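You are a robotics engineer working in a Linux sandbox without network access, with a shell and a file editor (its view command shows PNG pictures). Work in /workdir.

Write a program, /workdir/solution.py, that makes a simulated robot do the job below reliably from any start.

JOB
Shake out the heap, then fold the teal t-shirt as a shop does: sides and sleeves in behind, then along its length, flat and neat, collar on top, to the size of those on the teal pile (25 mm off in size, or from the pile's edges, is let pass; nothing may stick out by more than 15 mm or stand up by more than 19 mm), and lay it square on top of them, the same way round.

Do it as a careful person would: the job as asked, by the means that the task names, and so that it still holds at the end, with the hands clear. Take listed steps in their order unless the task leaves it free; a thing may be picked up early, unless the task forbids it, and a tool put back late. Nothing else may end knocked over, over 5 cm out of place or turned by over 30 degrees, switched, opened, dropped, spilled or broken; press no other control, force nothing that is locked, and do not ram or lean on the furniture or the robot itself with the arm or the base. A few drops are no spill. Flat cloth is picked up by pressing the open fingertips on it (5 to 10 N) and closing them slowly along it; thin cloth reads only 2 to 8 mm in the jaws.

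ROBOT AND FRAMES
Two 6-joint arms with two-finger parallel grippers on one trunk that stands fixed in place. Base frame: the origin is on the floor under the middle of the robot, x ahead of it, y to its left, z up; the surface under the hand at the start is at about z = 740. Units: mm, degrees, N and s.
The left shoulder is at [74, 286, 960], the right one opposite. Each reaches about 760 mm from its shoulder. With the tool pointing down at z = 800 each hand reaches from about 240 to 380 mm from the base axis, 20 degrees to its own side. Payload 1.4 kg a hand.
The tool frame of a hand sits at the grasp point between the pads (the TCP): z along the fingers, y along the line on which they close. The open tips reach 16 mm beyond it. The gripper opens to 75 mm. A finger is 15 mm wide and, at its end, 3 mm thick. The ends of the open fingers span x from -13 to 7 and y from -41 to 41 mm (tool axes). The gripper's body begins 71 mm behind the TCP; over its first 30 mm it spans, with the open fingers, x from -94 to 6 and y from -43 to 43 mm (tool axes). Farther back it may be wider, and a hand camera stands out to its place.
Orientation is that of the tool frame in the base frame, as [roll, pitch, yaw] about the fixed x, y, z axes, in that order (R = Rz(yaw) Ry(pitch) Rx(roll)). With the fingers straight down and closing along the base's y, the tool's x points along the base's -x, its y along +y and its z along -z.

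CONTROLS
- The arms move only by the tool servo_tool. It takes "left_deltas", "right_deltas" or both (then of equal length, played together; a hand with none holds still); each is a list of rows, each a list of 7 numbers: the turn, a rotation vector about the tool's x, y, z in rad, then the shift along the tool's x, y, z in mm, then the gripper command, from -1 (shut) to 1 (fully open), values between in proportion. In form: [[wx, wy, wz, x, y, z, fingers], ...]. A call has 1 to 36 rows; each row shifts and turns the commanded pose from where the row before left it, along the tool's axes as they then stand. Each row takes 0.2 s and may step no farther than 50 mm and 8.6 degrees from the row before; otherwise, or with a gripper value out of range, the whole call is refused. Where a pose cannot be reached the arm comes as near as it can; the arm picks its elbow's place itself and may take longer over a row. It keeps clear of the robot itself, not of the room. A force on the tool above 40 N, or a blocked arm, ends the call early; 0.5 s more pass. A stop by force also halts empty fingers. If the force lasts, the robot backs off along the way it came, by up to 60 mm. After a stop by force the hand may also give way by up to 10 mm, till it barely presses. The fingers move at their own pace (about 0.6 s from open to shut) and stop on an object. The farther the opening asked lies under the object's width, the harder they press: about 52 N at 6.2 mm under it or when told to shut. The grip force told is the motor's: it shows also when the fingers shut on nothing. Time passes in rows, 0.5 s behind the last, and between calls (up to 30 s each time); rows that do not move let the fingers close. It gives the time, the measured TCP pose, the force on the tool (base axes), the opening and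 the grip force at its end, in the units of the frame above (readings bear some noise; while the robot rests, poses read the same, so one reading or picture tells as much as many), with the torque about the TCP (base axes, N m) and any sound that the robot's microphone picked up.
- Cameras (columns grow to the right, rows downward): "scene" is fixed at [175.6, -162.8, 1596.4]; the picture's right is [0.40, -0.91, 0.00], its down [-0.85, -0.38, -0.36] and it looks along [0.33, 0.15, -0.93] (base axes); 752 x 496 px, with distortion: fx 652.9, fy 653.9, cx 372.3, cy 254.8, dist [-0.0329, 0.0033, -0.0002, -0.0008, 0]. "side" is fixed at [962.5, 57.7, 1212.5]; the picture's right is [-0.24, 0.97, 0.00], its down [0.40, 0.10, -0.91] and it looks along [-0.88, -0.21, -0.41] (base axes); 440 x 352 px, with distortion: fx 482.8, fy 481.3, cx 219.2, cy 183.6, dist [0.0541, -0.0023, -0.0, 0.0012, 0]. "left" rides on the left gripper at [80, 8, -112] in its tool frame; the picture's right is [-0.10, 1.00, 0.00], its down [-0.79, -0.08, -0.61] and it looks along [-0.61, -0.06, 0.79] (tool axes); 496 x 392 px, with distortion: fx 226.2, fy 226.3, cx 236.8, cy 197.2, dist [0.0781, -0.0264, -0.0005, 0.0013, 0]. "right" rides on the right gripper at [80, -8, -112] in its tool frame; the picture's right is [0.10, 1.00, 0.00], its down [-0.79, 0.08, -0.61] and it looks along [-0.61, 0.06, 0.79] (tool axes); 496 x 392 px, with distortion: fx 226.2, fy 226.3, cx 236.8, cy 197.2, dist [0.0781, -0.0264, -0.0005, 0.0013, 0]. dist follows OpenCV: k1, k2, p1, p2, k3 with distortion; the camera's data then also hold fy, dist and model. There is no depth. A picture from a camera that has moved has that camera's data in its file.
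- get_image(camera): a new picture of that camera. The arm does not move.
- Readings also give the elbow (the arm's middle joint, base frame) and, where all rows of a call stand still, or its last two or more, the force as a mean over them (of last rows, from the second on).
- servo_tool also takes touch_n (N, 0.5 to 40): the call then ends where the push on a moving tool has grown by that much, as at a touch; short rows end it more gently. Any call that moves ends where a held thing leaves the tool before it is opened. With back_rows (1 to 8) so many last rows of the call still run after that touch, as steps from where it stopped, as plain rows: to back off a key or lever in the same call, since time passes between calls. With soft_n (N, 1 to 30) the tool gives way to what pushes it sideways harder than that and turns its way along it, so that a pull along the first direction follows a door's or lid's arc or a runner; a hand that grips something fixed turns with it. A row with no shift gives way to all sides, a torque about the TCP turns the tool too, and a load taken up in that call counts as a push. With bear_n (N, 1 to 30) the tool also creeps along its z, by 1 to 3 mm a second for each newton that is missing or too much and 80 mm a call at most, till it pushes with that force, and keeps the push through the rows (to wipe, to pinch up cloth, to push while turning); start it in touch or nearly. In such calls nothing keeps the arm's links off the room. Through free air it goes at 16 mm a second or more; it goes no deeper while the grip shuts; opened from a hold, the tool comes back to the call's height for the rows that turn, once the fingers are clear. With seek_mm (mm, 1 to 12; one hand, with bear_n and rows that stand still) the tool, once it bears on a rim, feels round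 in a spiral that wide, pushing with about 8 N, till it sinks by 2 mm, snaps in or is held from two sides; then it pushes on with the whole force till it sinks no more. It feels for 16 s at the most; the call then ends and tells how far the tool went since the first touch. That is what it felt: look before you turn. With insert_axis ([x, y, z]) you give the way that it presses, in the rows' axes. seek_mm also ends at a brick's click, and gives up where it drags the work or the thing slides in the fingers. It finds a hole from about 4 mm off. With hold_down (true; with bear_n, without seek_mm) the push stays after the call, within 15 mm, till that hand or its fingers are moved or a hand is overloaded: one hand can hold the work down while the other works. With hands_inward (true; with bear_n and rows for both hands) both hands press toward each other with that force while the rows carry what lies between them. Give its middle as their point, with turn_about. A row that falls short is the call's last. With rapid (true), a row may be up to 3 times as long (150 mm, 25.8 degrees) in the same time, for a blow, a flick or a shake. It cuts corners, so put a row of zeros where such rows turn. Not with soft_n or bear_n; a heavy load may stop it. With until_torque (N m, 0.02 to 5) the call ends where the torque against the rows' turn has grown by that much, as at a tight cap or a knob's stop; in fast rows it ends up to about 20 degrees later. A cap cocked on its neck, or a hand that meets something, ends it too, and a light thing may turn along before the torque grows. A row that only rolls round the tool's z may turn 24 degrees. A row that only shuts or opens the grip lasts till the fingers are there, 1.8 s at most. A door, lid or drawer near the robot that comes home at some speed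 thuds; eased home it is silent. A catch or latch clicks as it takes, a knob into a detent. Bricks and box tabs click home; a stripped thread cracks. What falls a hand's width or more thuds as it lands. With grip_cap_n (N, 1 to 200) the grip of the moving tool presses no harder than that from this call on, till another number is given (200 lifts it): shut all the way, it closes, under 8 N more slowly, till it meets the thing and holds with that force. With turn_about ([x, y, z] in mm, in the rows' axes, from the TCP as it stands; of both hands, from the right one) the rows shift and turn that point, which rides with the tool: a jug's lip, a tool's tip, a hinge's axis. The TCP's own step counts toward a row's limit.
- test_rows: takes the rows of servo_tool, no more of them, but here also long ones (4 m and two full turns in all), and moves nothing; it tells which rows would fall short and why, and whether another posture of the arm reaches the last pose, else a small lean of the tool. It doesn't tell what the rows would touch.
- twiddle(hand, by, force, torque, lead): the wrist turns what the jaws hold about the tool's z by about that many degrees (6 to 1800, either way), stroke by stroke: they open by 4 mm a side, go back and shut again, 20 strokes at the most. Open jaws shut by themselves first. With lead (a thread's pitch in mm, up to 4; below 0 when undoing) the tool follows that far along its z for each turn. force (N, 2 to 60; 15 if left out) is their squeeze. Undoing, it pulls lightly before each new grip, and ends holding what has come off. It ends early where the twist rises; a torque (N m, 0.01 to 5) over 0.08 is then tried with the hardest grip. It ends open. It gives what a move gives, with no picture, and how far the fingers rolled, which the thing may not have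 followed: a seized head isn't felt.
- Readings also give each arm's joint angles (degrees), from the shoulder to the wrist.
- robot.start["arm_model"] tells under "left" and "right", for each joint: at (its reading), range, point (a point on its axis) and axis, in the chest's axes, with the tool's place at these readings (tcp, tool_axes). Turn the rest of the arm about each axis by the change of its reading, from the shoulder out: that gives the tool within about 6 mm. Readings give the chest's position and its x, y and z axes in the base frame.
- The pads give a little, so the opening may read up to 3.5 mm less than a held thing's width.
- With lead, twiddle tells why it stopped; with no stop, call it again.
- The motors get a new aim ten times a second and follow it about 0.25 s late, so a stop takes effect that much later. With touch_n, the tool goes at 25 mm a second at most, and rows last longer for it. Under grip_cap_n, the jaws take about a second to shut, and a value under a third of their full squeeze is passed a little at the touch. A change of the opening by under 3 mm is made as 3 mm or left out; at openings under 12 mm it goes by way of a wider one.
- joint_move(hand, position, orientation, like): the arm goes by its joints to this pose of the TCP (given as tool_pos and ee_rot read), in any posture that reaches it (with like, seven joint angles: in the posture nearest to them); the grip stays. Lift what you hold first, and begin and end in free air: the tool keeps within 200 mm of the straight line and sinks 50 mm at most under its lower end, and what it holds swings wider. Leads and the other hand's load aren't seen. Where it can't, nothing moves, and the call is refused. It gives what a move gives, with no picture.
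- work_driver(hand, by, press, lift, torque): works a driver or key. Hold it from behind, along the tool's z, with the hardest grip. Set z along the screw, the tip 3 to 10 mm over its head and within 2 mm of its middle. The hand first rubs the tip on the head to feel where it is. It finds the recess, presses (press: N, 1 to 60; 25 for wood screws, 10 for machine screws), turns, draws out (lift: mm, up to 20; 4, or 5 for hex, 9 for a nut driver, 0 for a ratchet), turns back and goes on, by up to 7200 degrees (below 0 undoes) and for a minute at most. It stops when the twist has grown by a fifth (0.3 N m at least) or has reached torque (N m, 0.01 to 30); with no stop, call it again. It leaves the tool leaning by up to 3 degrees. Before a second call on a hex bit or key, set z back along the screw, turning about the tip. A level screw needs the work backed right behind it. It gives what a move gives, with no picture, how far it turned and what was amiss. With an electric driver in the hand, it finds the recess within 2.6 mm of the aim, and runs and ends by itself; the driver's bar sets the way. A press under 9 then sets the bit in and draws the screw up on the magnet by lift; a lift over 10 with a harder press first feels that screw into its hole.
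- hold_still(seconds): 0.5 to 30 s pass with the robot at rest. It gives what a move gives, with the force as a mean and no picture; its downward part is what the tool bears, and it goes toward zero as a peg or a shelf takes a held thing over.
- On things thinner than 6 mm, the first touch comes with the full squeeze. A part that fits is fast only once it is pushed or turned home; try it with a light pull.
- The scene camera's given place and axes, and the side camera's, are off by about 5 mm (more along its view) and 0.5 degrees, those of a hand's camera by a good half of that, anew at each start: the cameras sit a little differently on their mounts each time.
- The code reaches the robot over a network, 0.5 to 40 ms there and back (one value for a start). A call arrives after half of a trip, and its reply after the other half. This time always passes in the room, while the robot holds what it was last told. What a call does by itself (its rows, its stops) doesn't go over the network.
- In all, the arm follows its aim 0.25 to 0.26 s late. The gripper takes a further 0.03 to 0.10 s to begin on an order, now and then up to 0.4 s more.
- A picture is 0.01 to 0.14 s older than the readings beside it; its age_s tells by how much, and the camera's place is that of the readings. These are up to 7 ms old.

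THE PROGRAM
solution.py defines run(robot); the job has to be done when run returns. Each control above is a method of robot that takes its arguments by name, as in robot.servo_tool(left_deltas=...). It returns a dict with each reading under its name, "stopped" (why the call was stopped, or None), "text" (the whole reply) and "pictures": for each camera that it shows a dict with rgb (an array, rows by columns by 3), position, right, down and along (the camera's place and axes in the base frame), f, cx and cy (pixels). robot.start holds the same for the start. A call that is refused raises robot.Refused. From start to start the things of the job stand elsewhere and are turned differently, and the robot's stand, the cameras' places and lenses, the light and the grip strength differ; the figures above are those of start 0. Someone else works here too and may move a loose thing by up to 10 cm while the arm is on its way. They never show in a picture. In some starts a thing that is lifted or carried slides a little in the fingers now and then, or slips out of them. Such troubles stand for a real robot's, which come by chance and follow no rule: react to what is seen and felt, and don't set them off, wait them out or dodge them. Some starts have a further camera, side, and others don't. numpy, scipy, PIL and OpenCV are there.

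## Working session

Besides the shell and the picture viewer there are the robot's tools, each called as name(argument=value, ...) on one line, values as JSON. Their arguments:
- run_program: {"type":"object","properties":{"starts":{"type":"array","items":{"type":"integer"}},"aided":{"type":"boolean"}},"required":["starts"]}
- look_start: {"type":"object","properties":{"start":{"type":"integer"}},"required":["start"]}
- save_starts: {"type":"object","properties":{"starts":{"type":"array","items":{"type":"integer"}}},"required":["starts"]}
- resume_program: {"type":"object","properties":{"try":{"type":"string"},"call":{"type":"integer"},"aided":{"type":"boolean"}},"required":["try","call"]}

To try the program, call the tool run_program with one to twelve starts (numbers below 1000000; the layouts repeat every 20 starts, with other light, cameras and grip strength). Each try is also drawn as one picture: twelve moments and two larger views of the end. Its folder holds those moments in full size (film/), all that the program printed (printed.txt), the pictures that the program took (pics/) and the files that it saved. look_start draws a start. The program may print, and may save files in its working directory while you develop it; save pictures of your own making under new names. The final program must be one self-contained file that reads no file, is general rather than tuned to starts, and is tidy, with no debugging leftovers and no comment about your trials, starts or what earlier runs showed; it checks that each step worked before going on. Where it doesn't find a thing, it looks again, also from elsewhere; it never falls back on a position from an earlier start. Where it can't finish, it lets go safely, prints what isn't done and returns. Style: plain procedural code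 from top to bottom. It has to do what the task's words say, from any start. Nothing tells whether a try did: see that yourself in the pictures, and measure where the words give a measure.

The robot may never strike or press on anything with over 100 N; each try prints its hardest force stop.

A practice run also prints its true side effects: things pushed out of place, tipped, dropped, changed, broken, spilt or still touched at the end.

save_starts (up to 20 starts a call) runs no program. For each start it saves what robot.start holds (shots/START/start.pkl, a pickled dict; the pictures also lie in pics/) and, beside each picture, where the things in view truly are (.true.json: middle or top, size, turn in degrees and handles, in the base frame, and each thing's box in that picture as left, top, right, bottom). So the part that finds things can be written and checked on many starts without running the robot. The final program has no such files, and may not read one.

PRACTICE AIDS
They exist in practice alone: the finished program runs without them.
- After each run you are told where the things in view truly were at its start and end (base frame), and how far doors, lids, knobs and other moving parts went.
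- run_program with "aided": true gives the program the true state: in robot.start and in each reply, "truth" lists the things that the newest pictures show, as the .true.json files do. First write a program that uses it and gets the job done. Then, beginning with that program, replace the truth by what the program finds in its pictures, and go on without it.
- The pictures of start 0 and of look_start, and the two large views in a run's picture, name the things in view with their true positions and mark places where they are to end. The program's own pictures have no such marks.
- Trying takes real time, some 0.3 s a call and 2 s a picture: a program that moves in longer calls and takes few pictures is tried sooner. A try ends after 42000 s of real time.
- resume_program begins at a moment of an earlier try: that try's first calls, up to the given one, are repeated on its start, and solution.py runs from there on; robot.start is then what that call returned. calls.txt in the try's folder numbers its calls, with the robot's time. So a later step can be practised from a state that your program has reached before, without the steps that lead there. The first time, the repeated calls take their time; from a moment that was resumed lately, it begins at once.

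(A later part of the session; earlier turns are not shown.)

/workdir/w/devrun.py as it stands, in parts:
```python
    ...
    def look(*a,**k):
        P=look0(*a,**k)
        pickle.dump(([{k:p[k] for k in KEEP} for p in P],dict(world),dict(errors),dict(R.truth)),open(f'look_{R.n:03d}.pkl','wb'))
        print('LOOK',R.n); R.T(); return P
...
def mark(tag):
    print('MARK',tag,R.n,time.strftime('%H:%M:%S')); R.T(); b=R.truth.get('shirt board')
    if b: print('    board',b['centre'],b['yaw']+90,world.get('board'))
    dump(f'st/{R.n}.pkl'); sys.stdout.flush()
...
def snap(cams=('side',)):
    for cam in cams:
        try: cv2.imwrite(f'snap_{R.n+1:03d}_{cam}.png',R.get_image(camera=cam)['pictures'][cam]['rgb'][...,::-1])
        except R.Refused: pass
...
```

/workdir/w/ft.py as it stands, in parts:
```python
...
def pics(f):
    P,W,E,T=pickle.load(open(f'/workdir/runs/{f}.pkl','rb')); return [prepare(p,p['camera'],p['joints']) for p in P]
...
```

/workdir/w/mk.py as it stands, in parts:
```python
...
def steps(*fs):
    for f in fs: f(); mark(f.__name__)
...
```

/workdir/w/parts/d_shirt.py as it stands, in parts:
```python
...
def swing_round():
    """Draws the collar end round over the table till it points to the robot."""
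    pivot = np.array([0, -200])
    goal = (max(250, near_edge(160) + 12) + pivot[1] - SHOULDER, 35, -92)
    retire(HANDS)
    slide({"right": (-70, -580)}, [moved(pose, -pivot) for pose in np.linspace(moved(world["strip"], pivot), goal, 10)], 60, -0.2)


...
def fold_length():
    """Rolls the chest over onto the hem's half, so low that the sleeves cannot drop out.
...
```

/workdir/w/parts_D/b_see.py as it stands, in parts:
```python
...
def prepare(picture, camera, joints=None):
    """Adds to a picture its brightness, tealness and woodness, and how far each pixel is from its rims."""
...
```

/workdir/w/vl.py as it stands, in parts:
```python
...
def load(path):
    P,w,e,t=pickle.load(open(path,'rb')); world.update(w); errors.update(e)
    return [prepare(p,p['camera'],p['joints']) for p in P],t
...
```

```bash
cd /workdir && cat w/parts/c_hands.py
```

```text
from b_see import *
# ---------------------------------------------------------------- working with the fingertips

FINGER = 14.0   # from the grasp point to where cloth is held, along the fingers
SLANT = 0.55   # how far off square the board can be pushed
# The hand's camera and body: where they are on the tool, how far the robot's beam keeps them off, and their girth.
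BULKY_PARTS = (((80, 0, -112), (201, 490, 892), 30), ((-44, 0, -100), (252, 540, 1060), 55))
SWIVELS, TILTS = np.meshgrid(np.arange(-90, 91, 5.0), np.arange(-30, 124, 3.0), indexing="ij")


def tip_of(hand, read=False):
    """Where the fingertips are told to be, or where they are read to be, corrected."""
    axes = Rotation.from_euler("xyz", readings[hand + "_ee_rot"], degrees=True).as_matrix()
    position, axes = true_pose(hand, joints_for(hand, *((measured(hand), axes) if read else aim[hand][:2])))
    return position + FINGER * axes[:, 2]


def stance(hand):
    """Heading and tilt of the tool, as it is told to be."""
    axes = true_pose(hand, joints_for(hand, *aim[hand][:2]))[1]
    heading = wrap(bearing(axes[:, 1]) - 90)
    return heading, np.degrees(np.arctan2(axes[:2, 2] @ unit(heading), -axes[2, 2]))


def options(hand, tip, heading, firmness=1.0, floor=TABLE_Z, lean=0, finger=FINGER):
    """Joint angles and awkwardness of every stance that puts the fingertips here; inf where none does."""
    axes = tool_axes(heading + SWIVELS, TILTS)
    joints = true_joints(hand, tip - finger * axes[..., 2], axes)
    room = np.minimum(joints - JOINT_LOW, JOINT_HIGH - joints)
    clear = max(tip[2], floor + 6) + axes[..., 2, :] @ (100, 0, -112 - finger) > floor + 22
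    tool, axes = pose_for(hand, joints)
    clear &= reach(hand, (tool - axes @ (44.4, 0, 166.2))[..., :2]) > 80   # the wrist keeps off the turntable's axis
    for part, keep_out, girth in BULKY_PARTS:
        place = tool + axes @ part
        clear &= (np.abs(place) > keep_out).any(-1)
        clear &= local(place[..., :2], world["table"])[..., 1] < TABLE_SIZE[1] / 2 + 60 - girth
    cost = firmness * (SWIVELS / 20) ** 2 + ((TILTS - lean) / (12 if lean else 50)) ** 2
    cost += (np.maximum(0, 10 - room) ** 2).sum(-1) / 60
    return joints, np.where(clear & (room.min(-1) > 0), cost, np.inf)


def awkwardness(hand, tip, heading=0.0, firmness=1.0, floor=TABLE_Z):
    return options(hand, tip, heading, firmness, floor)[1].min()


def postures(hand, tips, headings, firmness=1.0, floor=TABLE_Z, lean=0, start=None):
    """The smoothest and least awkward joint angles along a path of the fingertips."""
    def change(swivel, tilt):
        return ((SWIVELS - swivel) / 5) ** 2 + ((TILTS - tilt) / 6) ** 2

    totals, choices = [], []
    total = np.zeros(SWIVELS.shape) if start is None else change(start[0] - headings[0], start[1])
    steps = -np.add.outer(np.arange(-3, 4) ** 2, (np.arange(-6, 7) / 2) ** 2)
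    for tip, heading in zip(tips, headings):
        joints, cost = options(hand, tip, heading, firmness, floor, lean)
        total = ndimage.grey_erosion(total, structure=steps, mode="nearest") + cost
        if not np.isfinite(total.min()):
            raise Trouble(f"the {hand} hand cannot reach {np.round(tip)}")
        totals.append(total)
        choices.append(joints)
    path, onward = [], 0
    for total, joints in zip(totals[::-1], choices[::-1]):
        best = np.unravel_index((total + onward).argmin(), total.shape)
        onward = change(SWIVELS[best], TILTS[best])
        path.append(joints[best])
    return path[::-1]


def carry(paths, headings=None, pace=45, firmness=1.0, floor=TABLE_Z, lean=0, grip=None, rest=0):
    """Moves the fingertips together along lines of points, turning evenly to the given headings."""
    corners = {hand: np.array([tip_of(hand), *path], float) for hand, path in paths.items()}
    legs = np.max([np.linalg.norm(np.diff(points, axis=0), axis=1) for points in corners.values()], axis=0)
    turn = max(abs(heading - stance(hand)[0]) for hand, heading in headings.items()) if headings else 0
    counts = np.ceil(np.maximum(legs / pace, turn / 8 * legs / (legs.sum() + 1e-6))).clip(1).astype(int)
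    routes = {}
    for hand, points in corners.items():
        tips = np.vstack([np.linspace(a, b, count + 1)[1:] for a, b, count in zip(points, points[1:], counts)])
        first = stance(hand)
        turning = np.linspace(first[0], headings[hand] if headings else first[0], len(tips) + 1)[1:]
        routes[hand] = postures(hand, tips, turning, firmness, floor, lean, first)
    sweep(routes, 140, grip, rest)


def guide(steps, pace, grip=None):
    """Moves the hands through exact stances: place of the fingertips, heading, tilt, and roll about the fingers."""
    routes = {hand: [] for hand in steps[0]}
    for step in steps:
        for hand, (tip, heading, tilt, roll) in step.items():
            axes = tool_axes(heading, tilt) @ Rotation.from_euler("z", roll, degrees=True).as_matrix()
            routes[hand].append(true_joints(hand, tip - FINGER * axes[:, 2], axes))
            if not in_range(routes[hand][-1]):
                raise Trouble(f"the {hand} hand cannot reach {np.round(tip)}")
    sweep(routes, pace, grip)


def shift(moves, grip=None, rows=1):
    """Small moves of the hands that leave their turn as it is."""
    play({hand: [(aim[hand][0] + np.array(move) * k / rows, aim[hand][1]) for k in range(1, rows + 1)]
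          for hand, move in moves.items()}, grip)


def ease_off(hands):
    """Takes the push off hands that press on the table, so that they do not spring aside when they rise."""
    shift({hand: measured(hand) - aim[hand][0] for hand in hands}, rows=2)


def retire(hands):
    """Takes empty hands up and back to where they rest."""
    routes = {}
    for hand in hands:
        joints = joints_for(hand, *aim[hand][:2])
        raised = joints - (0, 25, 0, 0, 0, 0) if aim[hand][0][2] < 1000 else joints
        routes[hand] = [raised, REST[hand]]
    sweep(routes)


def peek(hand, spot, offsets=(-90, 90)):
    """Pictures of the table before and behind a spot, by the camera of an empty hand."""
    pictures = []
    for offset in offsets:
        joints, cost = options(hand, at_height(np.add(spot, (offset, 0)), TABLE_Z), 0, 3, finger=320)
        sweep({hand: [joints[np.unravel_index(cost.argmin(), cost.shape)]]}, grip=-1, rest=1)
        pictures.append(take_picture(hand))
    return pictures


def hover(spots, headings, grip, firmness, lean=0):
    """Brings open hands from above to just over their spots."""
    routes = {}
    for hand, spot in spots.items():
        tips = [at_height(spot, TABLE_Z + height) for height in (170, 120, 70, 18)]
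        routes[hand] = postures(hand, tips, [headings[hand]] * 4, firmness, lean=lean)
    sweep({hand: route[:3] for hand, route in routes.items()}, grip=grip)
    sweep({hand: route[3:] for hand, route in routes.items()}, pace=30)


def pinch(spots, headings, opening=0.4, firmness=1.0, lean=0):
    """Presses the open fingertips on the cloth and shuts them along it, across the heading."""
    hover(spots, headings, opening, firmness, lean)
    for depth in (14, 24):
        moves = {}
        for hand, spot in spots.items():
            softness = max(-130, reach(hand, spot) - 400) / 22
            moves[hand] = at_height(0.7 * (spot - tip_of(hand, read=True)[:2]).clip(-10, 10),
                                    TABLE_Z - depth - softness - tip_of(hand)[2])
        shift(moves, rows=3)
        shift({hand: (0, 0, 0) for hand in spots}, grip=-1)
        holding.update(hand for hand in spots if readings[hand + "_grip_width"] > 1)
        spots = {hand: spot for hand, spot in spots.items() if hand not in holding}
        if not spots:
            return
        shift({hand: (0, 0, TABLE_Z + 25 - tip_of(hand)[2]) for hand in spots}, grip=opening, rows=3)
    raise Trouble("the fingers did not pick up the cloth")


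def let_go(hands, floor=TABLE_Z):
    """Opens the hands and draws them up."""
    holding.difference_update(hands)
    shift({hand: (0, 0, 0) for hand in hands}, grip=0.2)
    carry({hand: [tip_of(hand) + 40 * UP, at_height(tip_of(hand), max(tip_of(hand)[2] + 50, floor + 200))]
           for hand in hands}, firmness=0.3, floor=floor)


def gap():
    return np.linalg.norm(tip_of("left", read=True) - tip_of("right", read=True))


def pull_taut():
    """Moves the hands apart till the cloth between them holds them back; gives its length."""
    across = tip_of("left") - tip_of("right")
    across /= np.linalg.norm(across)
    while gap() < 860:
        strain = np.linalg.norm(tip_of("left") - tip_of("right")) - gap()
        if strain > 30:
            return gap()
        carry({hand: [tip_of(hand) + (50 - strain) / 2 * SIDE[hand] * across] for hand in HANDS}, firmness=0.3)
    raise Trouble("the hands do not hold the same cloth")


def shake(hands, stroke, times=2):
    carry({hand: [tip_of(hand) + np.array(stroke) * out for out in (1, 1, 0, 0) * times] for hand in hands},
          pace=140, firmness=0.3)


def slide(spots, poses, heading, opening):
    """Slides cloth through poses under the fingertips; the spots and the heading are in its own frame."""
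    def pressed(some):
        return {hand: [at_height(placed(spot, pose), TABLE_Z - 7) for pose in some] for hand, spot in spots.items()}

    hover({hand: placed(spot, poses[0]) for hand, spot in spots.items()}, dict.fromkeys(spots, poses[0][2] + heading), opening, 3)
    carry(pressed(poses[:1]), pace=15, firmness=3)
    spots = {hand: local(tip_of(hand, read=True)[:2], poses[0]) for hand in spots}
    carry(pressed(poses[1:]), dict.fromkeys(spots, poses[-1][2] + heading), 28, 3)
    shift({hand: at_height(placed(spot, poses[-1]) - tip_of(hand, read=True)[:2], 0) for hand, spot in spots.items()}, rows=2)
    ease_off(spots)
    carry({hand: [tip_of(hand) + z * UP for z in (50, 180)] for hand in spots})
    retire(spots)


def moved(pose, step):
    """A pose shifted along its own axes."""
    return np.array([*placed(step, pose), pose[2]])


def push_line(board, goal):
    """Where a fingertip starts, meets the board's edge and ends, to push it to the goal and turn it on the way."""
    move = local(goal[:2], board)
    way = np.array([np.clip(move[0] / abs(move[1]), -SLANT, SLANT), np.sign(move[1])])
    distance = min(abs(move[1]), 220)
    lever = np.radians(goal[2] - board[2]) * 110 / np.expm1(distance / 275)
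    contact = -way * (BOARD_SIZE[1] / 2 + 3) + (np.clip(lever, -30, 30) * way[1], 0)
    for nearer in range(0, 121, 20):
        line = placed(contact - (nearer, 0) + np.outer([-16, 0, min(distance + 10, 240 - 1.5 * nearer)], way), board)
        if awkwardness("right", at_height(line[0], TABLE_Z), board[2], 10) < 8:
            return line
    raise Trouble("the board's edge is out of reach")


def move_board(goal, good):
    """Pushes the board towards a goal with the right hand's shut fingers till it is seen in a good place."""
    for _ in range(5):
        board = world["board"]
        if good(board) or abs(local(goal[:2], board)[1]) < 8:
            return
        start, contact, end = push_line(board, goal)
        hover({"right": start}, {"right": board[2]}, -1, 10)
        carry({"right": [at_height(point, TABLE_Z + 1) for point in (start, end)]}, {"right": board[2]}, 15, 10)
        clear = end + start - contact
        carry({"right": [at_height(clear, TABLE_Z + 10), at_height(clear, TABLE_Z + 190)]}, firmness=3)
        retire(["right"])
        find_board(look())
    raise Trouble("the board would not slide to its place")
```

```bash
cd /workdir && cat w/parts/d_shirt.py
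```

```text
from c_hands import *
# ---------------------------------------------------------------- finding the shirt

# The shirt's own frame starts in the middle of its hem; x runs across it, and the collar lies towards -y.
HALF_OUTLINE = -np.array([(231, 0), (238, 395), (278, 380), (368, 492), (338, 528), (213, 607),
                          (93, 657), (78, 673), (50, 658), (20, 652)], float)
OUTLINE = np.vstack([HALF_OUTLINE, HALF_OUTLINE[::-1] * (-1, 1), HALF_OUTLINE[:1]])
FOLD = 139.0   # from the middle to a side fold
SHOULDER, NECK, COLLAR = -637.0, -652.0, -673.0   # where the shirt ends: at a side fold, in the middle, and at most


def largest_patch(field):
    labels, count = ndimage.label(ndimage.binary_opening(field > 0.5, iterations=2))
    sizes = np.bincount(labels.ravel())[1:]
    if not count or sizes.max() * CELL ** 2 < 8000:
        raise Trouble("the shirt is not in sight")
    return ndimage.binary_fill_holes(ndimage.binary_dilation(labels == 1 + sizes.argmax(), iterations=3, mask=field > 0.5))


def cloth_on_table(pictures, z=TABLE_Z + 3):
    """A map that is 1 on the shirt, 0 on the bare table and nan where neither is seen; and the shirt's cells."""
    field = chart(pictures, "cloth", z, past_pile=True)
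    shirt = largest_patch(field)
    return np.where(shirt, np.fmax(field, ndimage.binary_erosion(shirt, iterations=2)), field), shirt


def heap_on_table():
    """The cells that the shirt covers in every view, so that its height adds nothing to its outline."""
    pictures = look()
    views = [in_picture(picture, "cloth", MAP_XY, TABLE_Z + 6) for picture in pictures]
    views.append(np.where(np.abs(MAP_XY[..., 1] + 40) < 240,
                          in_picture(take_picture("scene"), "cloth", MAP_XY, TABLE_Z + 6), np.nan))
    return largest_patch(np.where(inside(MAP_XY, world["board"], BOARD_SIZE, -10), 0, np.fmin.reduce(views)))


def outermost_tip(shirt, origin):
    """The shirt's tip that is farthest from origin: where to pinch it, and the way that it points."""
    points = MAP_XY[shirt]
    tip = points[np.linalg.norm(points - origin, axis=1).argmax()]
    direction = bearing(tip - points[np.linalg.norm(points - tip, axis=1) < 60].mean(0))
    tip = points[np.linalg.norm(points - tip, axis=1) < 25].mean(0)
    return tip, direction


def piece(wanted):
    points, normals = beads(OUTLINE, 8)
    keep = wanted(*points.T)
    return points[keep], normals[keep]


# Pieces of the outline on the side that is nearer to the robot.
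HEM_PIECE = piece(lambda x, y: (x < 20) & (y > -220))
SHOULDER_PIECE = piece(lambda x, y: (x < 85) & (y < -590))
SLEEVE_PIECE = piece(lambda x, y: (x < -220) & (y < -385))
NECK_PIECE = piece(lambda x, y: y < -640)
TOP_PIECE = piece(lambda x, y: (x < 90) & (y < -300))
# The two ends of the shirt once its sides are folded in.
CHEST_END = tuple(map(np.vstack, zip(piece(lambda x, y: (np.abs(x) < FOLD) & (y < -600)),
                                     beads(np.array([(-FOLD, -450), (-FOLD, SHOULDER)]), 8),
                                     beads(np.array([(FOLD, SHOULDER), (FOLD, -450)]), 8))))
HEM_END = beads(np.array([(FOLD, -170), (FOLD, 0), (-FOLD, 0), (-FOLD, -170)]), 8)
PAST_HEM = 42.0   # how far beyond the hem the shoulders are laid


def fit(field, outline, pose, tolerance=5):
    """Settles a piece of the outline on the map; gives its pose and the share of it that fits."""
    pose, off = settle(field, *outline, pose)
    return pose, np.mean(np.abs(off) < tolerance)


def search(field, outline, turns, tolerance=5):
    poses = best_poses(slopes_of(field, tolerance + 1), *outline, turns)
    return max((fit(field, outline, pose, tolerance) for pose in poses[:5]), key=lambda found: found[1])


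def edge_at(field, pose, start, end, reach=45):
    """How far the cloth's edge lies outside of a line in the frame of pose; outside is on the line's right."""
    points, normals = beads(np.array([start, end], float), 8)
    off = edge_offsets(lambda p: on_map(field, p), placed(points, pose), turned(normals, pose[2]), reach, 0.3)
    if np.isfinite(off).mean() < 0.3:
        raise Trouble("an edge of the shirt is not where it should be")
    return np.nanmedian(off)


def shows_print(pictures, pose):
    chest = placed(np.mgrid[-70:71:5, -530:-420:5].reshape(2, -1).T, pose)
    share = np.mean(on_map(chart(pictures, "teal", TABLE_Z + 3), chest) < 0.4)
    print("print", share)
    return share > 0.08


# ---------------------------------------------------------------- room on the table

def on_table(points, margin):
    return inside(points, world["table"], TABLE_SIZE, margin).all()


def choose_bed():
    """Where the shirt is to lie once its sides are folded: collar to the right, on the table and in reach."""
    return np.array([445.0, max(y for y in range(100, 291, 5) if y == 100 or on_table((790, y), 0)), 0.0])


def board_places(side, turn):
    """Places on the table to which the board can be pushed from where it belongs, the nearest first."""
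    for distance in range(0, 520, 10):
        for slant in sorted(np.linspace(-0.9, 0.9, 9) * SLANT, key=abs):
            pose = np.array([*placed(distance * np.array([slant, side]), world["home"]), turn])
            if on_table(placed(rectangle(*BOARD_SIZE), pose), -70):
                yield pose


def make_room():
    """Slides the board to the right till it is clear of the bed, but still in reach."""
    def effort(pose):
        return reach("right", placed((0, -BOARD_SIZE[1] / 2), pose)).clip(570) + 0.3 * np.linalg.norm(pose - world["home"])

    def room(pose):
        return COLLAR - local(placed(rectangle(*BOARD_SIZE), pose), world["bed"])[:, 1].max()

    goal = min((pose for pose in board_places(-1, world["bed"][2]) if room(pose) > 42), key=effort)
    print("room", goal, reach("right", placed((0, -BOARD_SIZE[1] / 2), goal)))
    move_board(goal, lambda pose: room(pose) > 25)


# ---------------------------------------------------------------- from a heap to a flat shirt

def across(direction, hand, spot):
    """The heading at which the jaws shut along a direction."""
    outward = bearing(spot - shoulder(hand)[:2]) / 2
    return outward + wrap(2 * (direction + 90 - outward)) / 2


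def pinch_tip(hand, shirt, origin):
    spot, direction = outermost_tip(shirt, origin)
    pinch({hand: spot}, {hand: across(direction, hand, spot)})


def raised(hand, height):
    return at_height(tip_of(hand), max(tip_of(hand)[2], TABLE_Z + height))


def hold_up(middle, length, height):
    """Raises the cloth between the hands, level and taut; gives its length."""
    carry({hand: [raised(hand, 90), (450, middle + SIDE[hand] * length / 2, TABLE_Z + height)] for hand in HANDS},
          dict.fromkeys(HANDS, 0), 60, 0.3)
    return pull_taut()


def take_heap():
    """Takes the shirt by its outermost tip, with the right hand if that reaches it."""
    shirt = heap_on_table()
    middle = MAP_XY[shirt].mean(0)
    shirt &= np.minimum(reach("left", MAP_XY), reach("right", MAP_XY)) < 680
    shirt &= inside(MAP_XY, world["table"], TABLE_SIZE, 15) & (MAP_XY[..., 0] > 250)
    spot, _ = outermost_tip(shirt, middle)
    pinch_tip("right" if reach("right", spot) < max(650, reach("left", spot)) else "left", shirt, middle)


def hand_over():
    """The left hand trails the shirt to the right, where the right hand takes the same tip."""
    retire(["right"])
    carry({"left": [raised("left", 160), (420, 170, 1400), (420, 140, 1100), (420, -150, TABLE_Z + 50),
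                    (420, -200, TABLE_Z + 15)]}, {"left": -45}, 60, 0.1)
    let_go(["left"])
    retire(["left"])
    pinch_tip("right", heap_on_table(), (420, 370))


def shake_out(middle):
    """Shakes the shirt from the right hand, and takes the trailing corner with the left; gives their distance."""
    for z in (1440, 1180):
        retire(["left"])
        carry({"right": [raised("right", 160), (400, -10, 1300), (360, 10, 1500)]}, {"right": 45}, 60, 0.1)
        shake(["right"], (-60, -110, 0))
        carry({"right": [(380, -70, z), (410, -300, z - 15), (430, -450, z - 190)]}, {"right": -10}, 45, 0.1)
        _, shirt = cloth_on_table(peek("left", (390, -40)))
        if MAP_XY[shirt][:, 1].max() > -240:
            pinch_tip("left", shirt & (MAP_XY[..., 1] > -300), (430, -640))
            return hold_up(middle, min(gap(), 630), 550)
    raise Trouble("the shirt does not hang down from the hand")


def lay_away(middle, length, hanging, far, height):
    """Shakes the shirt between the hands and draws it away over the table, so that what hangs down lies flat."""
    shake(HANDS, (-130, 0, 0))
    lanes = {hand: middle + SIDE[hand] * (length + 16) / 2 for hand in HANDS}

    def end(choices, z):
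        x = next((x for x in choices if all(awkwardness(hand, np.array([x, lanes[hand], TABLE_Z + z]), 0, 0.3) < 8
                                            for hand in HANDS)), choices[-1])
        print("lay", x, z, length)
        return {hand: [(x, lanes[hand], TABLE_Z + z)] for hand in HANDS}

    carry(end(range(220, 450, 10), hanging), dict.fromkeys(HANDS, 0), 40, 0.3)
    devrun.snap()
    carry(end(range(far, 700, -5), height), dict.fromkeys(HANDS, 0), 40, 0.3)
    devrun.snap()


def take_one_side():
    """Regrips till the hands hold a sleeve and the hem's corner on the same side, with the front away from them."""
    middle = max(y for y in range(-200, 31, 5) if on_table((740, y + 375), 0))
    for attempt in range(10):
        if "right" not in holding:
            hand_over()
        length = shake_out(middle)
        print("diagonal", length)
        if length < 735:   # not yet a sleeve and the opposite corner
            let_go(["left" if length > 600 and attempt % 3 < 2 else "right"])
            continue
        lay_away(middle, length, 450, 740, 75)
        let_go(["right"])
        pictures = peek("right", (400, middle - 90))
        pose, share = search(cloth_on_table(pictures)[0], TOP_PIECE, range(-63, -26, 3), 14)
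        print("sleeve", pose, share)
        if share > 0.55:
            pinch({"right": placed((-208, -598), pose)}, {"right": pose[2]})
            if not shows_print(pictures, pose):
                return
            let_go(["left"])
    raise Trouble("the shirt would not open")


# ---------------------------------------------------------------- folding

def spread_out():
    """Lays the shirt out face up, by a shoulder and a corner of the hem."""
    middle = world["bed"][1] - 305
    for _ in range(3):   # while it hangs slack, a hem that lies over the held edge can slip off
        carry({hand: [raised(hand, 90), (450, middle + SIDE[hand] * 215, TABLE_Z + 620 + 50 * SIDE[hand])] for hand in HANDS},
              dict.fromkeys(HANDS, 0), 60, 0.3)
        shake(HANDS, (130, 0, -60), 1)
        length = hold_up(middle, 545, 610)
        print("side", length)
        if length > 575:
            break
    lay_away(middle, length, 585, 820, 100)
    let_go(HANDS)
    retire(HANDS)


def inspect(face_up):
    """The map of the cloth, and the shirt's pose as its hem and as its shoulder show it."""
    pictures = look()
    field, _ = cloth_on_table(pictures)
    (hem, hem_share), (top, top_share) = (search(field, outline, range(-21, 22, 3)) for outline in (HEM_PIECE, SHOULDER_PIECE))
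    print("inspect", hem, hem_share, top, top_share)
    if min(hem_share, top_share) < 0.5 or shows_print(pictures, top) != face_up:
        raise Trouble("the shirt does not lie flat and the right way up")
    return field, hem, top


def fold_first_side():
    """Lifts the shirt by the near fold line, so that this side drops behind it, and lays it over onto its face."""
    _, hem, top = inspect(True)
    pinch({"left": placed((-FOLD - 8, -14), hem), "right": placed((-FOLD - 8, SHOULDER + 18), top)},
          {"left": hem[2] + 90, "right": top[2] - 90}, 0.2)
    middle = world["bed"][1] + SHOULDER / 2
    lay_away(middle, hold_up(middle, 590, 545), 505, 810, 45)
    let_go(HANDS)
    retire(HANDS)


def fold_second_side():
    """Turns the near side and its sleeve over like a page, about a line that is parallel to the first fold."""
    field, hem, top = inspect(False)
    sleeve, share = fit(field, SLEEVE_PIECE, top, 8)
    far = [placed((FOLD + edge_at(field, frame, (FOLD, y - 60), (FOLD, y + 60), 60), y), frame)
           for frame, y in ((hem, -100), (top, -500))]
    strip = moved(np.array([*far[0], bearing(far[0] - far[1]) - 90]), (-FOLD, 100))
    print("sleeve", sleeve, share, "strip", strip, local(far[0], hem), local(far[1], top))
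    if share < 0.5:
        raise Trouble("the sleeve does not lie flat")
    spots = {"left": placed((-225, -14), hem), "right": placed((-354, -492), sleeve)}
    pinch(spots, {"left": hem[2] - 90, "right": sleeve[2] + 95}, 0.1)
    arcs = {}
    for hand, short in (("left", 0), ("right", 8)):
        x, y = local(spots[hand], strip)
        arcs[hand] = [at_height(placed((-FOLD + (x + FOLD + short * angle / 180) * unit(angle)[0], y + 4 * SIDE[hand]), strip),
                                TABLE_Z + 5 + angle / 12 - 0.88 * (x + FOLD) * unit(angle)[1]) for angle in range(30, 181, 30)]
    carry(arcs, {"left": strip[2] - 90, "right": strip[2] + 55}, 35)
    devrun.snap()
    let_go(HANDS)
    world["strip"] = strip


def side_edges(field, pose, y):
    """Where the two side folds are, around y in the frame of pose."""
    return (-FOLD - edge_at(field, pose, (-FOLD, y + 30), (-FOLD, y - 30)),
            FOLD + edge_at(field, pose, (FOLD, y - 30), (FOLD, y + 30)))


def near_edge(y):
    """Where the table begins, at this distance to the side."""
    return next(x for x in range(100, 600) if on_table((x, y), 0))


def swing_round():
    """Draws the collar end round over the table till it points to the robot."""
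    pivot = np.array([0, -200])
    goal = (max(250, near_edge(160) + 12) + pivot[1] - SHOULDER, 35, -92)
    retire(HANDS)
    slide({"right": (-70, -580)}, [moved(pose, -pivot) for pose in np.linspace(moved(world["strip"], pivot), goal, 10)], 60, -0.2)


def find_chest(pictures):
    """The map of the cloth, and the shirt's pose as its collar end shows it."""
    field, _ = cloth_on_table(pictures, TABLE_Z + 5)
    pose, share = search(field, CHEST_END, range(-111, -68, 3), 8)
    middles = [placed((np.mean(side_edges(field, pose, y)), y), pose) for y in (-450, -590)]
    pose = moved(np.array([*middles[1], bearing(middles[0] - middles[1]) - 90]), (0, 590))
    print("chest", pose, share)
    return field, pose


def fold_length():
    """Rolls the chest over onto the hem's half, so low that the sleeves cannot drop out.

    The arms are too short for one stroke: between strokes they press down and draw the whole shirt nearer."""
    def path(pose, steps, narrower=0):
        return {hand: [at_height(placed((-SIDE[hand] * (lane - narrower), y), pose), TABLE_Z + z) for y, z in steps]
                for hand in HANDS}

    def go(pose, *steps, narrower=0):
        carry(path(pose, steps, narrower), {hand: pose[2] + 90 - 90 * SIDE[hand] for hand in HANDS}, 25, lean=27)
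        devrun.snap(("side", "scene"))

    def middle():
        return np.mean([tip_of(hand, read=True)[:2] for hand in HANDS], axis=0)

    def draw_nearer(pose, y, by):
        go(pose, (y, -4), narrower=4)
        before = middle()
        go(moved(pose, by), (y, -4), narrower=4)
        ease_off(HANDS)
        return pose + (*(middle() - before), 0)

    def level(pose, x):
        return local((x, middle()[1]), pose)[1]

    field, chest = find_chest(look())
    lane = np.ptp(side_edges(field, chest, -590)) / 2 - 14
    ends = {hand: SHOULDER - edge_at(field, chest, (-SIDE[hand] * (lane - 6) - 8, SHOULDER), (-SIDE[hand] * (lane - 6) + 8, SHOULDER))
            for hand in HANDS}
    print("lane", lane, ends)
    pinch({hand: placed((-SIDE[hand] * lane, ends[hand] + 2), chest) for hand in HANDS},
          {hand: chest[2] + 90 - 90 * SIDE[hand] for hand in HANDS}, 0.2, 3, 27)
    y = level(chest, 590)
    go(chest, (SHOULDER + 25, 30), (SHOULDER + 65, 52), (y, 52))
    chest = draw_nearer(chest, y, (-45, -220))
    picture = take_picture("scene")
    devrun.keep([picture])
    hem, share = search(in_picture(picture, "cloth", MAP_XY, TABLE_Z + 8), HEM_END, range(-111, -56, 3), 10)
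    waist = placed((0, y), chest)
    print("hem", hem, share, bearing(hem[:2] - waist) - 90, chest)
    hem[2] = bearing(hem[:2] - waist) - 90
    y = level(hem, 595)
    go(hem, (local(middle(), hem)[1] + 10, 45), (y, 60))
    hem = draw_nearer(hem, y, (0, y - PAST_HEM - 20))
    go(hem, (y - 10, 70), (PAST_HEM - 24, 120), (PAST_HEM - 8, 70), (PAST_HEM, 25))
    holding.clear()
    shift(dict.fromkeys(HANDS, (0, 0, 0)), grip=0.2)
    devrun.snap(("side", "scene"))
    let_go(HANDS)
    retire(HANDS)
```

```bash
cd /workdir && cat w/mk.py; echo ------; cat w/ft.py; echo ------; cat w/devrun.py; echo -----; cat w/drv_full.py; echo ----; cat w/ed.py; echo ----; cat w/sl.sh w/ms.sh; cat solution.py
```

```text
"""mk.py try call 'code' | - : driver that resumes"""
import sys,glob,textwrap
t,n,code=sys.argv[1:4]
if code=='-': code=sys.stdin.read()
st=max((f for f in glob.glob(f'/workdir/runs/{t}/st/*.pkl') if int(f.split('/')[-1][:-4])<=int(n)),key=lambda f:int(f.split('/')[-1][:-4]))
open('/workdir/solution.py','w').write(f'''import sys; sys.path.insert(0,'/workdir/w')
import devrun; from devrun import mark, snap
from d_shirt import *
import d_shirt as d, traceback
def steps(*fs):
    for f in fs: f(); mark(f.__name__)
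def run(r):
    R=devrun.begin(r,'{st}'); R.n={n}
    try:
{textwrap.indent(code,' '*8)}
    except Exception: traceback.print_exc(file=sys.stdout)
''')
------
"""ft.py state 'code': run code on the fake robot"""
import sys,pickle,types; sys.path[:0]=['/workdir/w','/workdir/w/parts']
import fake, devrun
from d_shirt import *
import d_shirt as d
def setup(st):
    global r
    S=pickle.load(open(f'/workdir/runs/{st}.pkl','rb')); world.update(S['world']); errors.update(S['errors'])
    r=fake.Fake(); devrun.setall('robot',r); readings.update(r.start); devrun.MODS[2].devrun=d.devrun=types.SimpleNamespace(snap=lambda *a:print({h:(tip_of(h),joints_for(h,*aim[h][:2])) for h in HANDS}))
    for h in HANDS: aim[h]=[None,None,1.0]; adopt_measured(h)
def pics(f):
    P,W,E,T=pickle.load(open(f'/workdir/runs/{f}.pkl','rb')); return [prepare(p,p['camera'],p['joints']) for p in P]
if __name__=='__main__': setup(sys.argv[1]); exec(sys.argv[2])
------
import sys,os,pickle,time,traceback,glob
sys.path.insert(0,'/workdir/w'); sys.path.insert(0,'/workdir/w/parts')
import numpy as np, devlog, importlib
import a_motion as c
np.set_printoptions(precision=1,suppress=True,linewidth=200,legacy='1.25')
MODS=[importlib.import_module(os.path.basename(f)[:-3]) for f in sorted(glob.glob('/workdir/w/parts/?_*.py'))]
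def setall(name,v):
    for m in MODS:
        if hasattr(m,name): setattr(m,name,v)
from b_see import *
KEEP=('rgb','position','right','down','along','f','fy','cx','cy','dist','camera','joints')
R=None
def begin(r,resume=None):
    global R
    MODS[2].devrun=MODS[3].devrun=sys.modules[__name__]; devlog.quiet(); R=devlog.Tap(r,c); setall('robot',R); readings.update(r.start)
    os.makedirs('st',exist_ok=True); R.hook=lambda:dump(f'st/{R.n}.pkl')
    look0=MODS[1].look
    def look(*a,**k):
        P=look0(*a,**k)
        pickle.dump(([{k:p[k] for k in KEEP} for p in P],dict(world),dict(errors),dict(R.truth)),open(f'look_{R.n:03d}.pkl','wb'))
        print('LOOK',R.n); R.T(); return P
    setall('look',look)
    peek0=MODS[2].peek
    def peek(*a,**k):
        P=peek0(*a,**k)
        pickle.dump(([{k:p[k] for k in KEEP} for p in P],dict(world),dict(errors),dict(R.truth)),open(f'look_{R.n:03d}.pkl','wb'))
        print('PEEK',R.n); R.T(); return P
    setall('peek',peek)
    cal0=MODS[1].calibrate
    def calibrate(high,low):
        pickle.dump(([{k:p[k] for k in KEEP} for p in high],[{k:p[k] for k in KEEP} for p in low],dict(R.truth)),open('cal.pkl','wb')); cal0(high,low)
        b=R.truth.get('shirt board'); print('CAL',world,errors,b and world['board']-[*b['centre'][:2],b['yaw']+90])
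    setall('calibrate',calibrate)
    if resume:
        S=pickle.load(open(resume,'rb')); aim.update(S['aim']); world.update(S['world']); errors.update(S['errors']); holding.update(S['holding']); R.n=S['n']; R.truth.update(S['truth']); readings.update(S['readings'])
        return R
    for h in HANDS: aim[h]=[None,None,1.0]; adopt_measured(h)
    sweep({h:[joints_for(h,at_height(aim[h][0],max(aim[h][0][2],1000)),aim[h][1]),REST[h]] for h in HANDS},grip=-1)
    return R
def mark(tag):
    print('MARK',tag,R.n,time.strftime('%H:%M:%S')); R.T(); b=R.truth.get('shirt board')
    if b: print('    board',b['centre'],b['yaw']+90,world.get('board'))
    dump(f'st/{R.n}.pkl'); sys.stdout.flush()
def dump(f):
    pickle.dump(dict(aim=aim,world=world,errors=errors,holding=holding,n=R.n,truth=R.truth,readings={k:v for k,v in readings.items() if k not in('pictures','truth')}),open(f,'wb'))
def snap(cams=('side',)):
    for cam in cams:
        try: cv2.imwrite(f'snap_{R.n+1:03d}_{cam}.png',R.get_image(camera=cam)['pictures'][cam]['rgb'][...,::-1])
        except R.Refused: pass
def keep(P):
    pickle.dump(([{k:p[k] for k in KEEP} for p in P],dict(world),dict(errors),dict(R.truth)),open(f'look_{R.n:03d}.pkl','wb')); print('PEEK',R.n); R.T()
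def scan(c,hand='left',base=740,xs=(-110,0,110),ys=(-70,70)):
    ch=MODS[2]; P=[]
    for i,y in enumerate(ys):
        for x in xs[::1-2*(i%2)]:
            j,cost=ch.options(hand,np.array([c[0]+x+30,c[1]+y,base+150.]),0,3,lean=-20)
            sweep({hand:[j[np.unravel_index(cost.argmin(),cost.shape)]]},grip=-1,rest=1); P.append(take_picture(hand))
    ch.retire([hand]); keep(P)
-----
import sys; sys.path.insert(0,'/workdir/w')
import devrun; from devrun import mark
from d_shirt import *
import d_shirt as d, traceback
def run(r):
    devrun.begin(r)
    try:
        find_bearings(); world['home']=world['board']; world['bed']=choose_bed(); print(world['bed']); mark('cal')
        for step in (make_room, take_heap, take_one_side, spread_out,fold_first_side, fold_second_side,draw_nearer, fold_length, bring_board, stack):
            step(); mark(step.__name__)
    except Exception: traceback.print_exc(file=sys.stdout)
----
import re
def sub(f,a,b,n=1):
    s=open(f).read(); assert s.count(a)>=1,(f,a); open(f,'w').write(s.replace(a,b) if n==0 else s.replace(a,b,n))
def fn(f,name,text):
    s=open(f).read(); m=re.search(r'^def %s\(.*?(\n\n\n|\Z)'%name,s,flags=re.S|re.M); assert m,(f,name)
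    open(f,'w').write(s[:m.start()]+(text.strip('\n')+('\n\n\n' if m.end()<len(s) else '\n') if text else '')+s[m.end():])
A,B,C,D=['/workdir/w/parts/'+n+'.py' for n in('a_motion','b_see','c_hands','d_shirt')]
----
cat /workdir/runs/$1*/log.txt | grep -v "^ *[~^]*$\|^    board\|^MARK" | cut -c1-170 | awk '/^    T/{if($0==last)next; last=$0} {print}'
for d in /workdir/runs/$1*; do echo "== $d"; grep -v '^#\|^    T\|^LOOK\|^PEEK\|^CAL\|^    board\|^ *[~^]*$' $d/log.txt | cut -c1-200; done
import sys; sys.path.insert(0,'/workdir/w')
import devrun; from devrun import mark, snap
from d_shirt import *
import d_shirt as d, traceback
def steps(*fs):
    for f in fs: f(); mark(f.__name__)
def run(r):
    R=devrun.begin(r,'/workdir/runs/046_start25/st/128.pkl'); R.n=128
    try:
        steps(swing_round); P=d.look(); field,strip=find_strip(P,(-250,-520),-90); print(strip, [side_edges(field,strip,y) for y in range(-40,-600,-110)]); world['strip']=strip; mark('seen')

    except Exception: traceback.print_exc(file=sys.stdout)
```

```bash
cd /workdir && cat w/fake.py; cat w/devlog.py; ls runs | tail -20; ls runs/053_start25 runs/053_start25/pics | head -60
```

```text
"""a robot that just follows, to catch errors in the code"""
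import sys,pickle,os; sys.path.insert(0,'/workdir/w'); sys.path.insert(0,'/workdir/w/parts')
from a_motion import *
import a_motion as c
class Fake:
    class Refused(Exception): pass
    def __init__(s,length=640):
        s.p={h:list(pose_for(h,REST[h]))+[1.] for h in HANDS}; s.t=0; s.start=s.rd(); s.L=length
    def rd(s):
        r={'stopped':None,'text':'','time_s':round(s.t,1)}
        P={h:s.p[h][0].copy() for h in HANDS}
        if len(holding)==2:
            d=P['left']-P['right']; n=np.linalg.norm(d)
            if n>s.L: P['left']-=d/n*(n-s.L)/2; P['right']+=d/n*(n-s.L)/2
        for h in HANDS:
            r[h+'_tool_pos']=P[h]; r[h+'_ee_rot']=Rotation.from_matrix(s.p[h][1]).as_euler('xyz',degrees=True); r[h+'_grip_width']=max(2.5,37.5*(s.p[h][2]+1)); r[h+'_contact_force']=[0,0,0]
        return r
    def servo_tool(s,rapid=False,**k):
        for h in HANDS:
            for row in k.get(h+'_deltas',[]):
                assert np.linalg.norm(row[3:6])<(150 if rapid else 50) and np.degrees(np.linalg.norm(row[:3]))<(25.8 if rapid else 8.6),row
                p,A,g=s.p[h]; s.p[h]=[p+A@row[3:6],A@Rotation.from_rotvec(row[:3]).as_matrix(),row[6]]
                q=joints_for(h,*s.p[h][:2]); assert np.linalg.norm(pose_for(h,q)[0]-s.p[h][0])<.5 and (q>JOINT_LOW-4).all() and (q<JOINT_HIGH+4).all(),(h,q)
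        s.t+=.5+.2*len(k.get('left_deltas') or k.get('right_deltas')); return s.rd()
import time,sys,os,numpy as np,json
class Tap:
    """logs every call of the robot"""
    def __init__(s,robot,core):
        s.r=robot; s.core=core; s.start=robot.start; s.Refused=robot.Refused; s.n=0; s.truth={}; s.note(robot.start); s.picn=0; s.hook=None
    def note(s,r):
        for t in r.get('truth',[]) or []:
            k=t['name']
            if k.startswith('folded'): k='pile' if t['centre'][2]>768 else 'pile2'
            s.truth[k]=t
    def T(s):
        t=s.truth.get('teal t-shirt')
        if t: print('    T',[[int(v) for v in c] for c in t['own_corners']],'neck',[int(v) for v in t['neck']],'open',t['lies_open'],'top',t['top_z'])
    def __getattr__(s,name):
        f=getattr(s.r,name)
        def call(**k):
            t0=time.time(); r=f(**k); s.note(r)
            if name!='test_rows': s.n+=1
            if 'time_s' in r and name not in('get_image','test_rows'):
                n=len(k.get('left_deltas') or k.get('right_deltas') or [])
                o=f"#{s.n} {time.time()-t0:.0f}r {r['time_s']}s {n}{'R' if k.get('rapid') else ''} {r['stopped'] or ''}"
                for h in ('left','right'):
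                    if h+'_deltas' in k or name!='servo_tool':
                        p=np.array(r[h+'_tool_pos']); g=lambda v:','.join('%.0f'%x for x in v)
                        o+=f" |{h[0]} {g(p)} e{g(p-s.core.aim[h][0])} F{g(r[h+'_contact_force'])} w{r[h+'_grip_width']}"
                for l in r['text'].split('\n'):
                    if 'out of reach' in l or 'sound' in l or 'heard' in l: o+='\n   !! '+l[:250]
                print(o)
                if s.core.holding and n>1: s.T()
                sys.stdout.flush()
                if s.hook: s.hook()
            return r
        return call
def startno(): return int(os.getcwd().split('start')[-1].split('_')[0])
def quiet(): sys.stdout=open('log.txt','w')
037_start32
038_start25
039_start25
040_start25
041_start25
042_start25
043_start25
044_start25
045_start25
046_start25
047_start25
048_start25
049_start25
050_start25
051_start25
052_start25
053_start25
054_start25
055_start25
056_start25
runs/053_start25:
calls.txt
film
film.png
log.txt
look_183.pkl
pics
printed.txt
snap_149_side.png
snap_150_scene.png
snap_152_side.png
snap_153_scene.png
snap_155_side.png
snap_156_scene.png
snap_158_side.png
snap_159_scene.png
snap_161_side.png
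snap_162_scene.png
snap_164_side.png
snap_165_scene.png
snap_169_side.png
snap_170_scene.png
solution.py
st

runs/053_start25/pics:
180_side.json
180_side.png
181_scene.json
181_scene.png
183_side.json
183_side.png
184_scene.json
184_scene.png
186_side.json
186_side.png
187_scene.json
187_scene.png
189_side.json
189_side.png
190_scene.json
190_scene.png
192_side.json
192_side.png
193_scene.json
193_scene.png
195_side.json
195_side.png
196_scene.json
196_scene.png
200_side.json
200_side.png
201_scene.json
201_scene.png
203_left.json
203_left.png
205_left.json
205_left.png
207_left.json
207_left.png
```

```bash
cd /workdir && cat > w/t1.py <<'E'
import json
P=pics("048_start25/look_150")
d.look=lambda *a:P
def tp(cam):
    j=json.load(open('/workdir/runs/053_start25/pics/187_scene.json'))
    j['rgb']=cv2.imread('/workdir/runs/053_start25/pics/187_scene.png')[...,::-1].copy()
    return prepare(j,'scene')
d.take_picture=tp
d.devrun.keep=lambda P:None
swing_round()
fold_length()
print(r.t)
E
cat runs/053_start25/pics/187_scene.json | head -c 600; python3 w/ft.py 046_start25/st/128 "$(cat w/t1.py)"
```

```text
{"position": [278.9, -106.5, 1666.5], "right": [0.8951, -0.4459, 0.0], "down": [-0.4236, -0.8502, -0.3128], "along": [0.1395, 0.28, -0.9498], "f": 652.9, "cx": 372.3, "cy": 254.8, "fy": 653.9, "dist": [-0.0329, 0.0033, -0.0002, -0.0008, 0], "model": "radial", "age_s": 0.079}chest [887.5  24.4 -91.3] 0.8352941176470589
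lane 123.0 {'left': -651.5, 'right': -650.5}
{'left': (array([592.6, 154.3, 792. ]), array([-11.9,  66. ,  41.8,  60.7, -25.3,  79.4])), 'right': (array([587. , -91.7, 792. ]), array([ 15.8,  71.1,  35.1,  58.7,  29.5, -61.5]))}
{'left': (array([592.5, 150.3, 736. ]), array([-12.3,  69.7,  47.5,  51.2, -25.3,  78.9])), 'right': (array([587.1, -87.7, 736. ]), array([ 15.1,  77.2,  36.3,  53. ,  33.7, -67.1]))}
{'left': (array([373.6, 200.3, 736. ]), array([-11.9,  26.3, 130.6,  11.7, -25.3,  79.4])), 'right': (array([368.2, -37.6, 736. ]), array([ 35. ,  38.9, 110.7,  15.1,  22. , -53.5]))}
hem [691.9  92.5 -83. ] 0.7532467532467533 -88.00054915277009 [668.6  74.5 -91.3]
{'left': (array([590.4, 212.1, 800. ]), array([ -7.7,  62.1,  46.9,  61.3, -19.5,  80.8])), 'right': (array([599. , -33.8, 800. ]), array([ 18.9,  73.2,  32.7,  50. ,  35.1, -53. ]))}
{'left': (array([590.6, 208.1, 736. ]), array([ -7.1,  65.9,  54.5,  49.5, -22.5,  81.3])), 'right': (array([598.9, -29.8, 736. ]), array([ 19.3,  78.2,  37.4,  40.1,  35. , -52.6]))}
{'left': (array([431.4, 202.5, 736. ]), array([ -9.7,  34.3, 116.2,  17.5, -25.2,  78.1])), 'right': (array([439.7, -35.3, 736. ]), array([ 29.8,  50.1,  88.4,  29.6,  24.2, -62.4]))}
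{'left': (array([570.4, 211.4, 765. ]), array([ -7. ,  57.4,  64.3,  48.3, -22.5,  81.4])), 'right': (array([579. , -34.5, 765. ]), array([ 20.7,  76.3,  32. ,  53.9,  31.6, -58.8]))}
{'left': (array([570.4, 211.4, 765. ]), array([ -7. ,  57.4,  64.3,  48.3, -22.5,  81.4])), 'right': (array([579. , -34.5, 765. ]), array([ 20.7,  76.3,  32. ,  53.9,  31.6, -58.8]))}
43.6
```

```bash
cd /workdir && python3 w/mk.py 046_start25 128 - <<E
steps(swing_round, fold_length); d.look(); snap(('side','scene')); mark('end')
E
```

```text
(no output)
```

resume_program(try="046_start25", call=128, aided=true)

```text
start 25: the program ran to its end; ended at 245 s after 59 calls; force stops 0; side effects: shirt board was pushed out of place; picture: runs/057_start25/film.png
truly, at the start (base frame, mm): teal t-shirt middle [487.0, -131.0, 784.0], its own corners (two of the hem, then the upper outer ends) [[493.0, -37.0, 744.0], [504.0, -144.0, 742.0], [375.0, -33.0, 752.0], [557.0, -72.0, 741.0]], the middle of its top edge [440.0, -235.0, 745.0], 12% lying open
truly, at the end (base frame, mm): teal t-shirt middle [446.0, 87.0, 754.0], its own corners (two of the hem, then the upper outer ends) [[567.0, 165.0, 749.0], [593.0, 40.0, 743.0], [508.0, 162.0, 767.0], [439.0, 73.0, 748.0]], the middle of its top edge [623.0, 117.0, 742.0], 27% lying open; smoked cupboard door middle [-28.0, 478.0, 1228.0], turned to 0.0 degrees (shut 0.0, open 110.0)
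truly, parts that move: smoked cupboard door turns from 0 (shut) to 110 (open) degrees: 0 at the start, 0 to 0 on the way, 0 at the end
```

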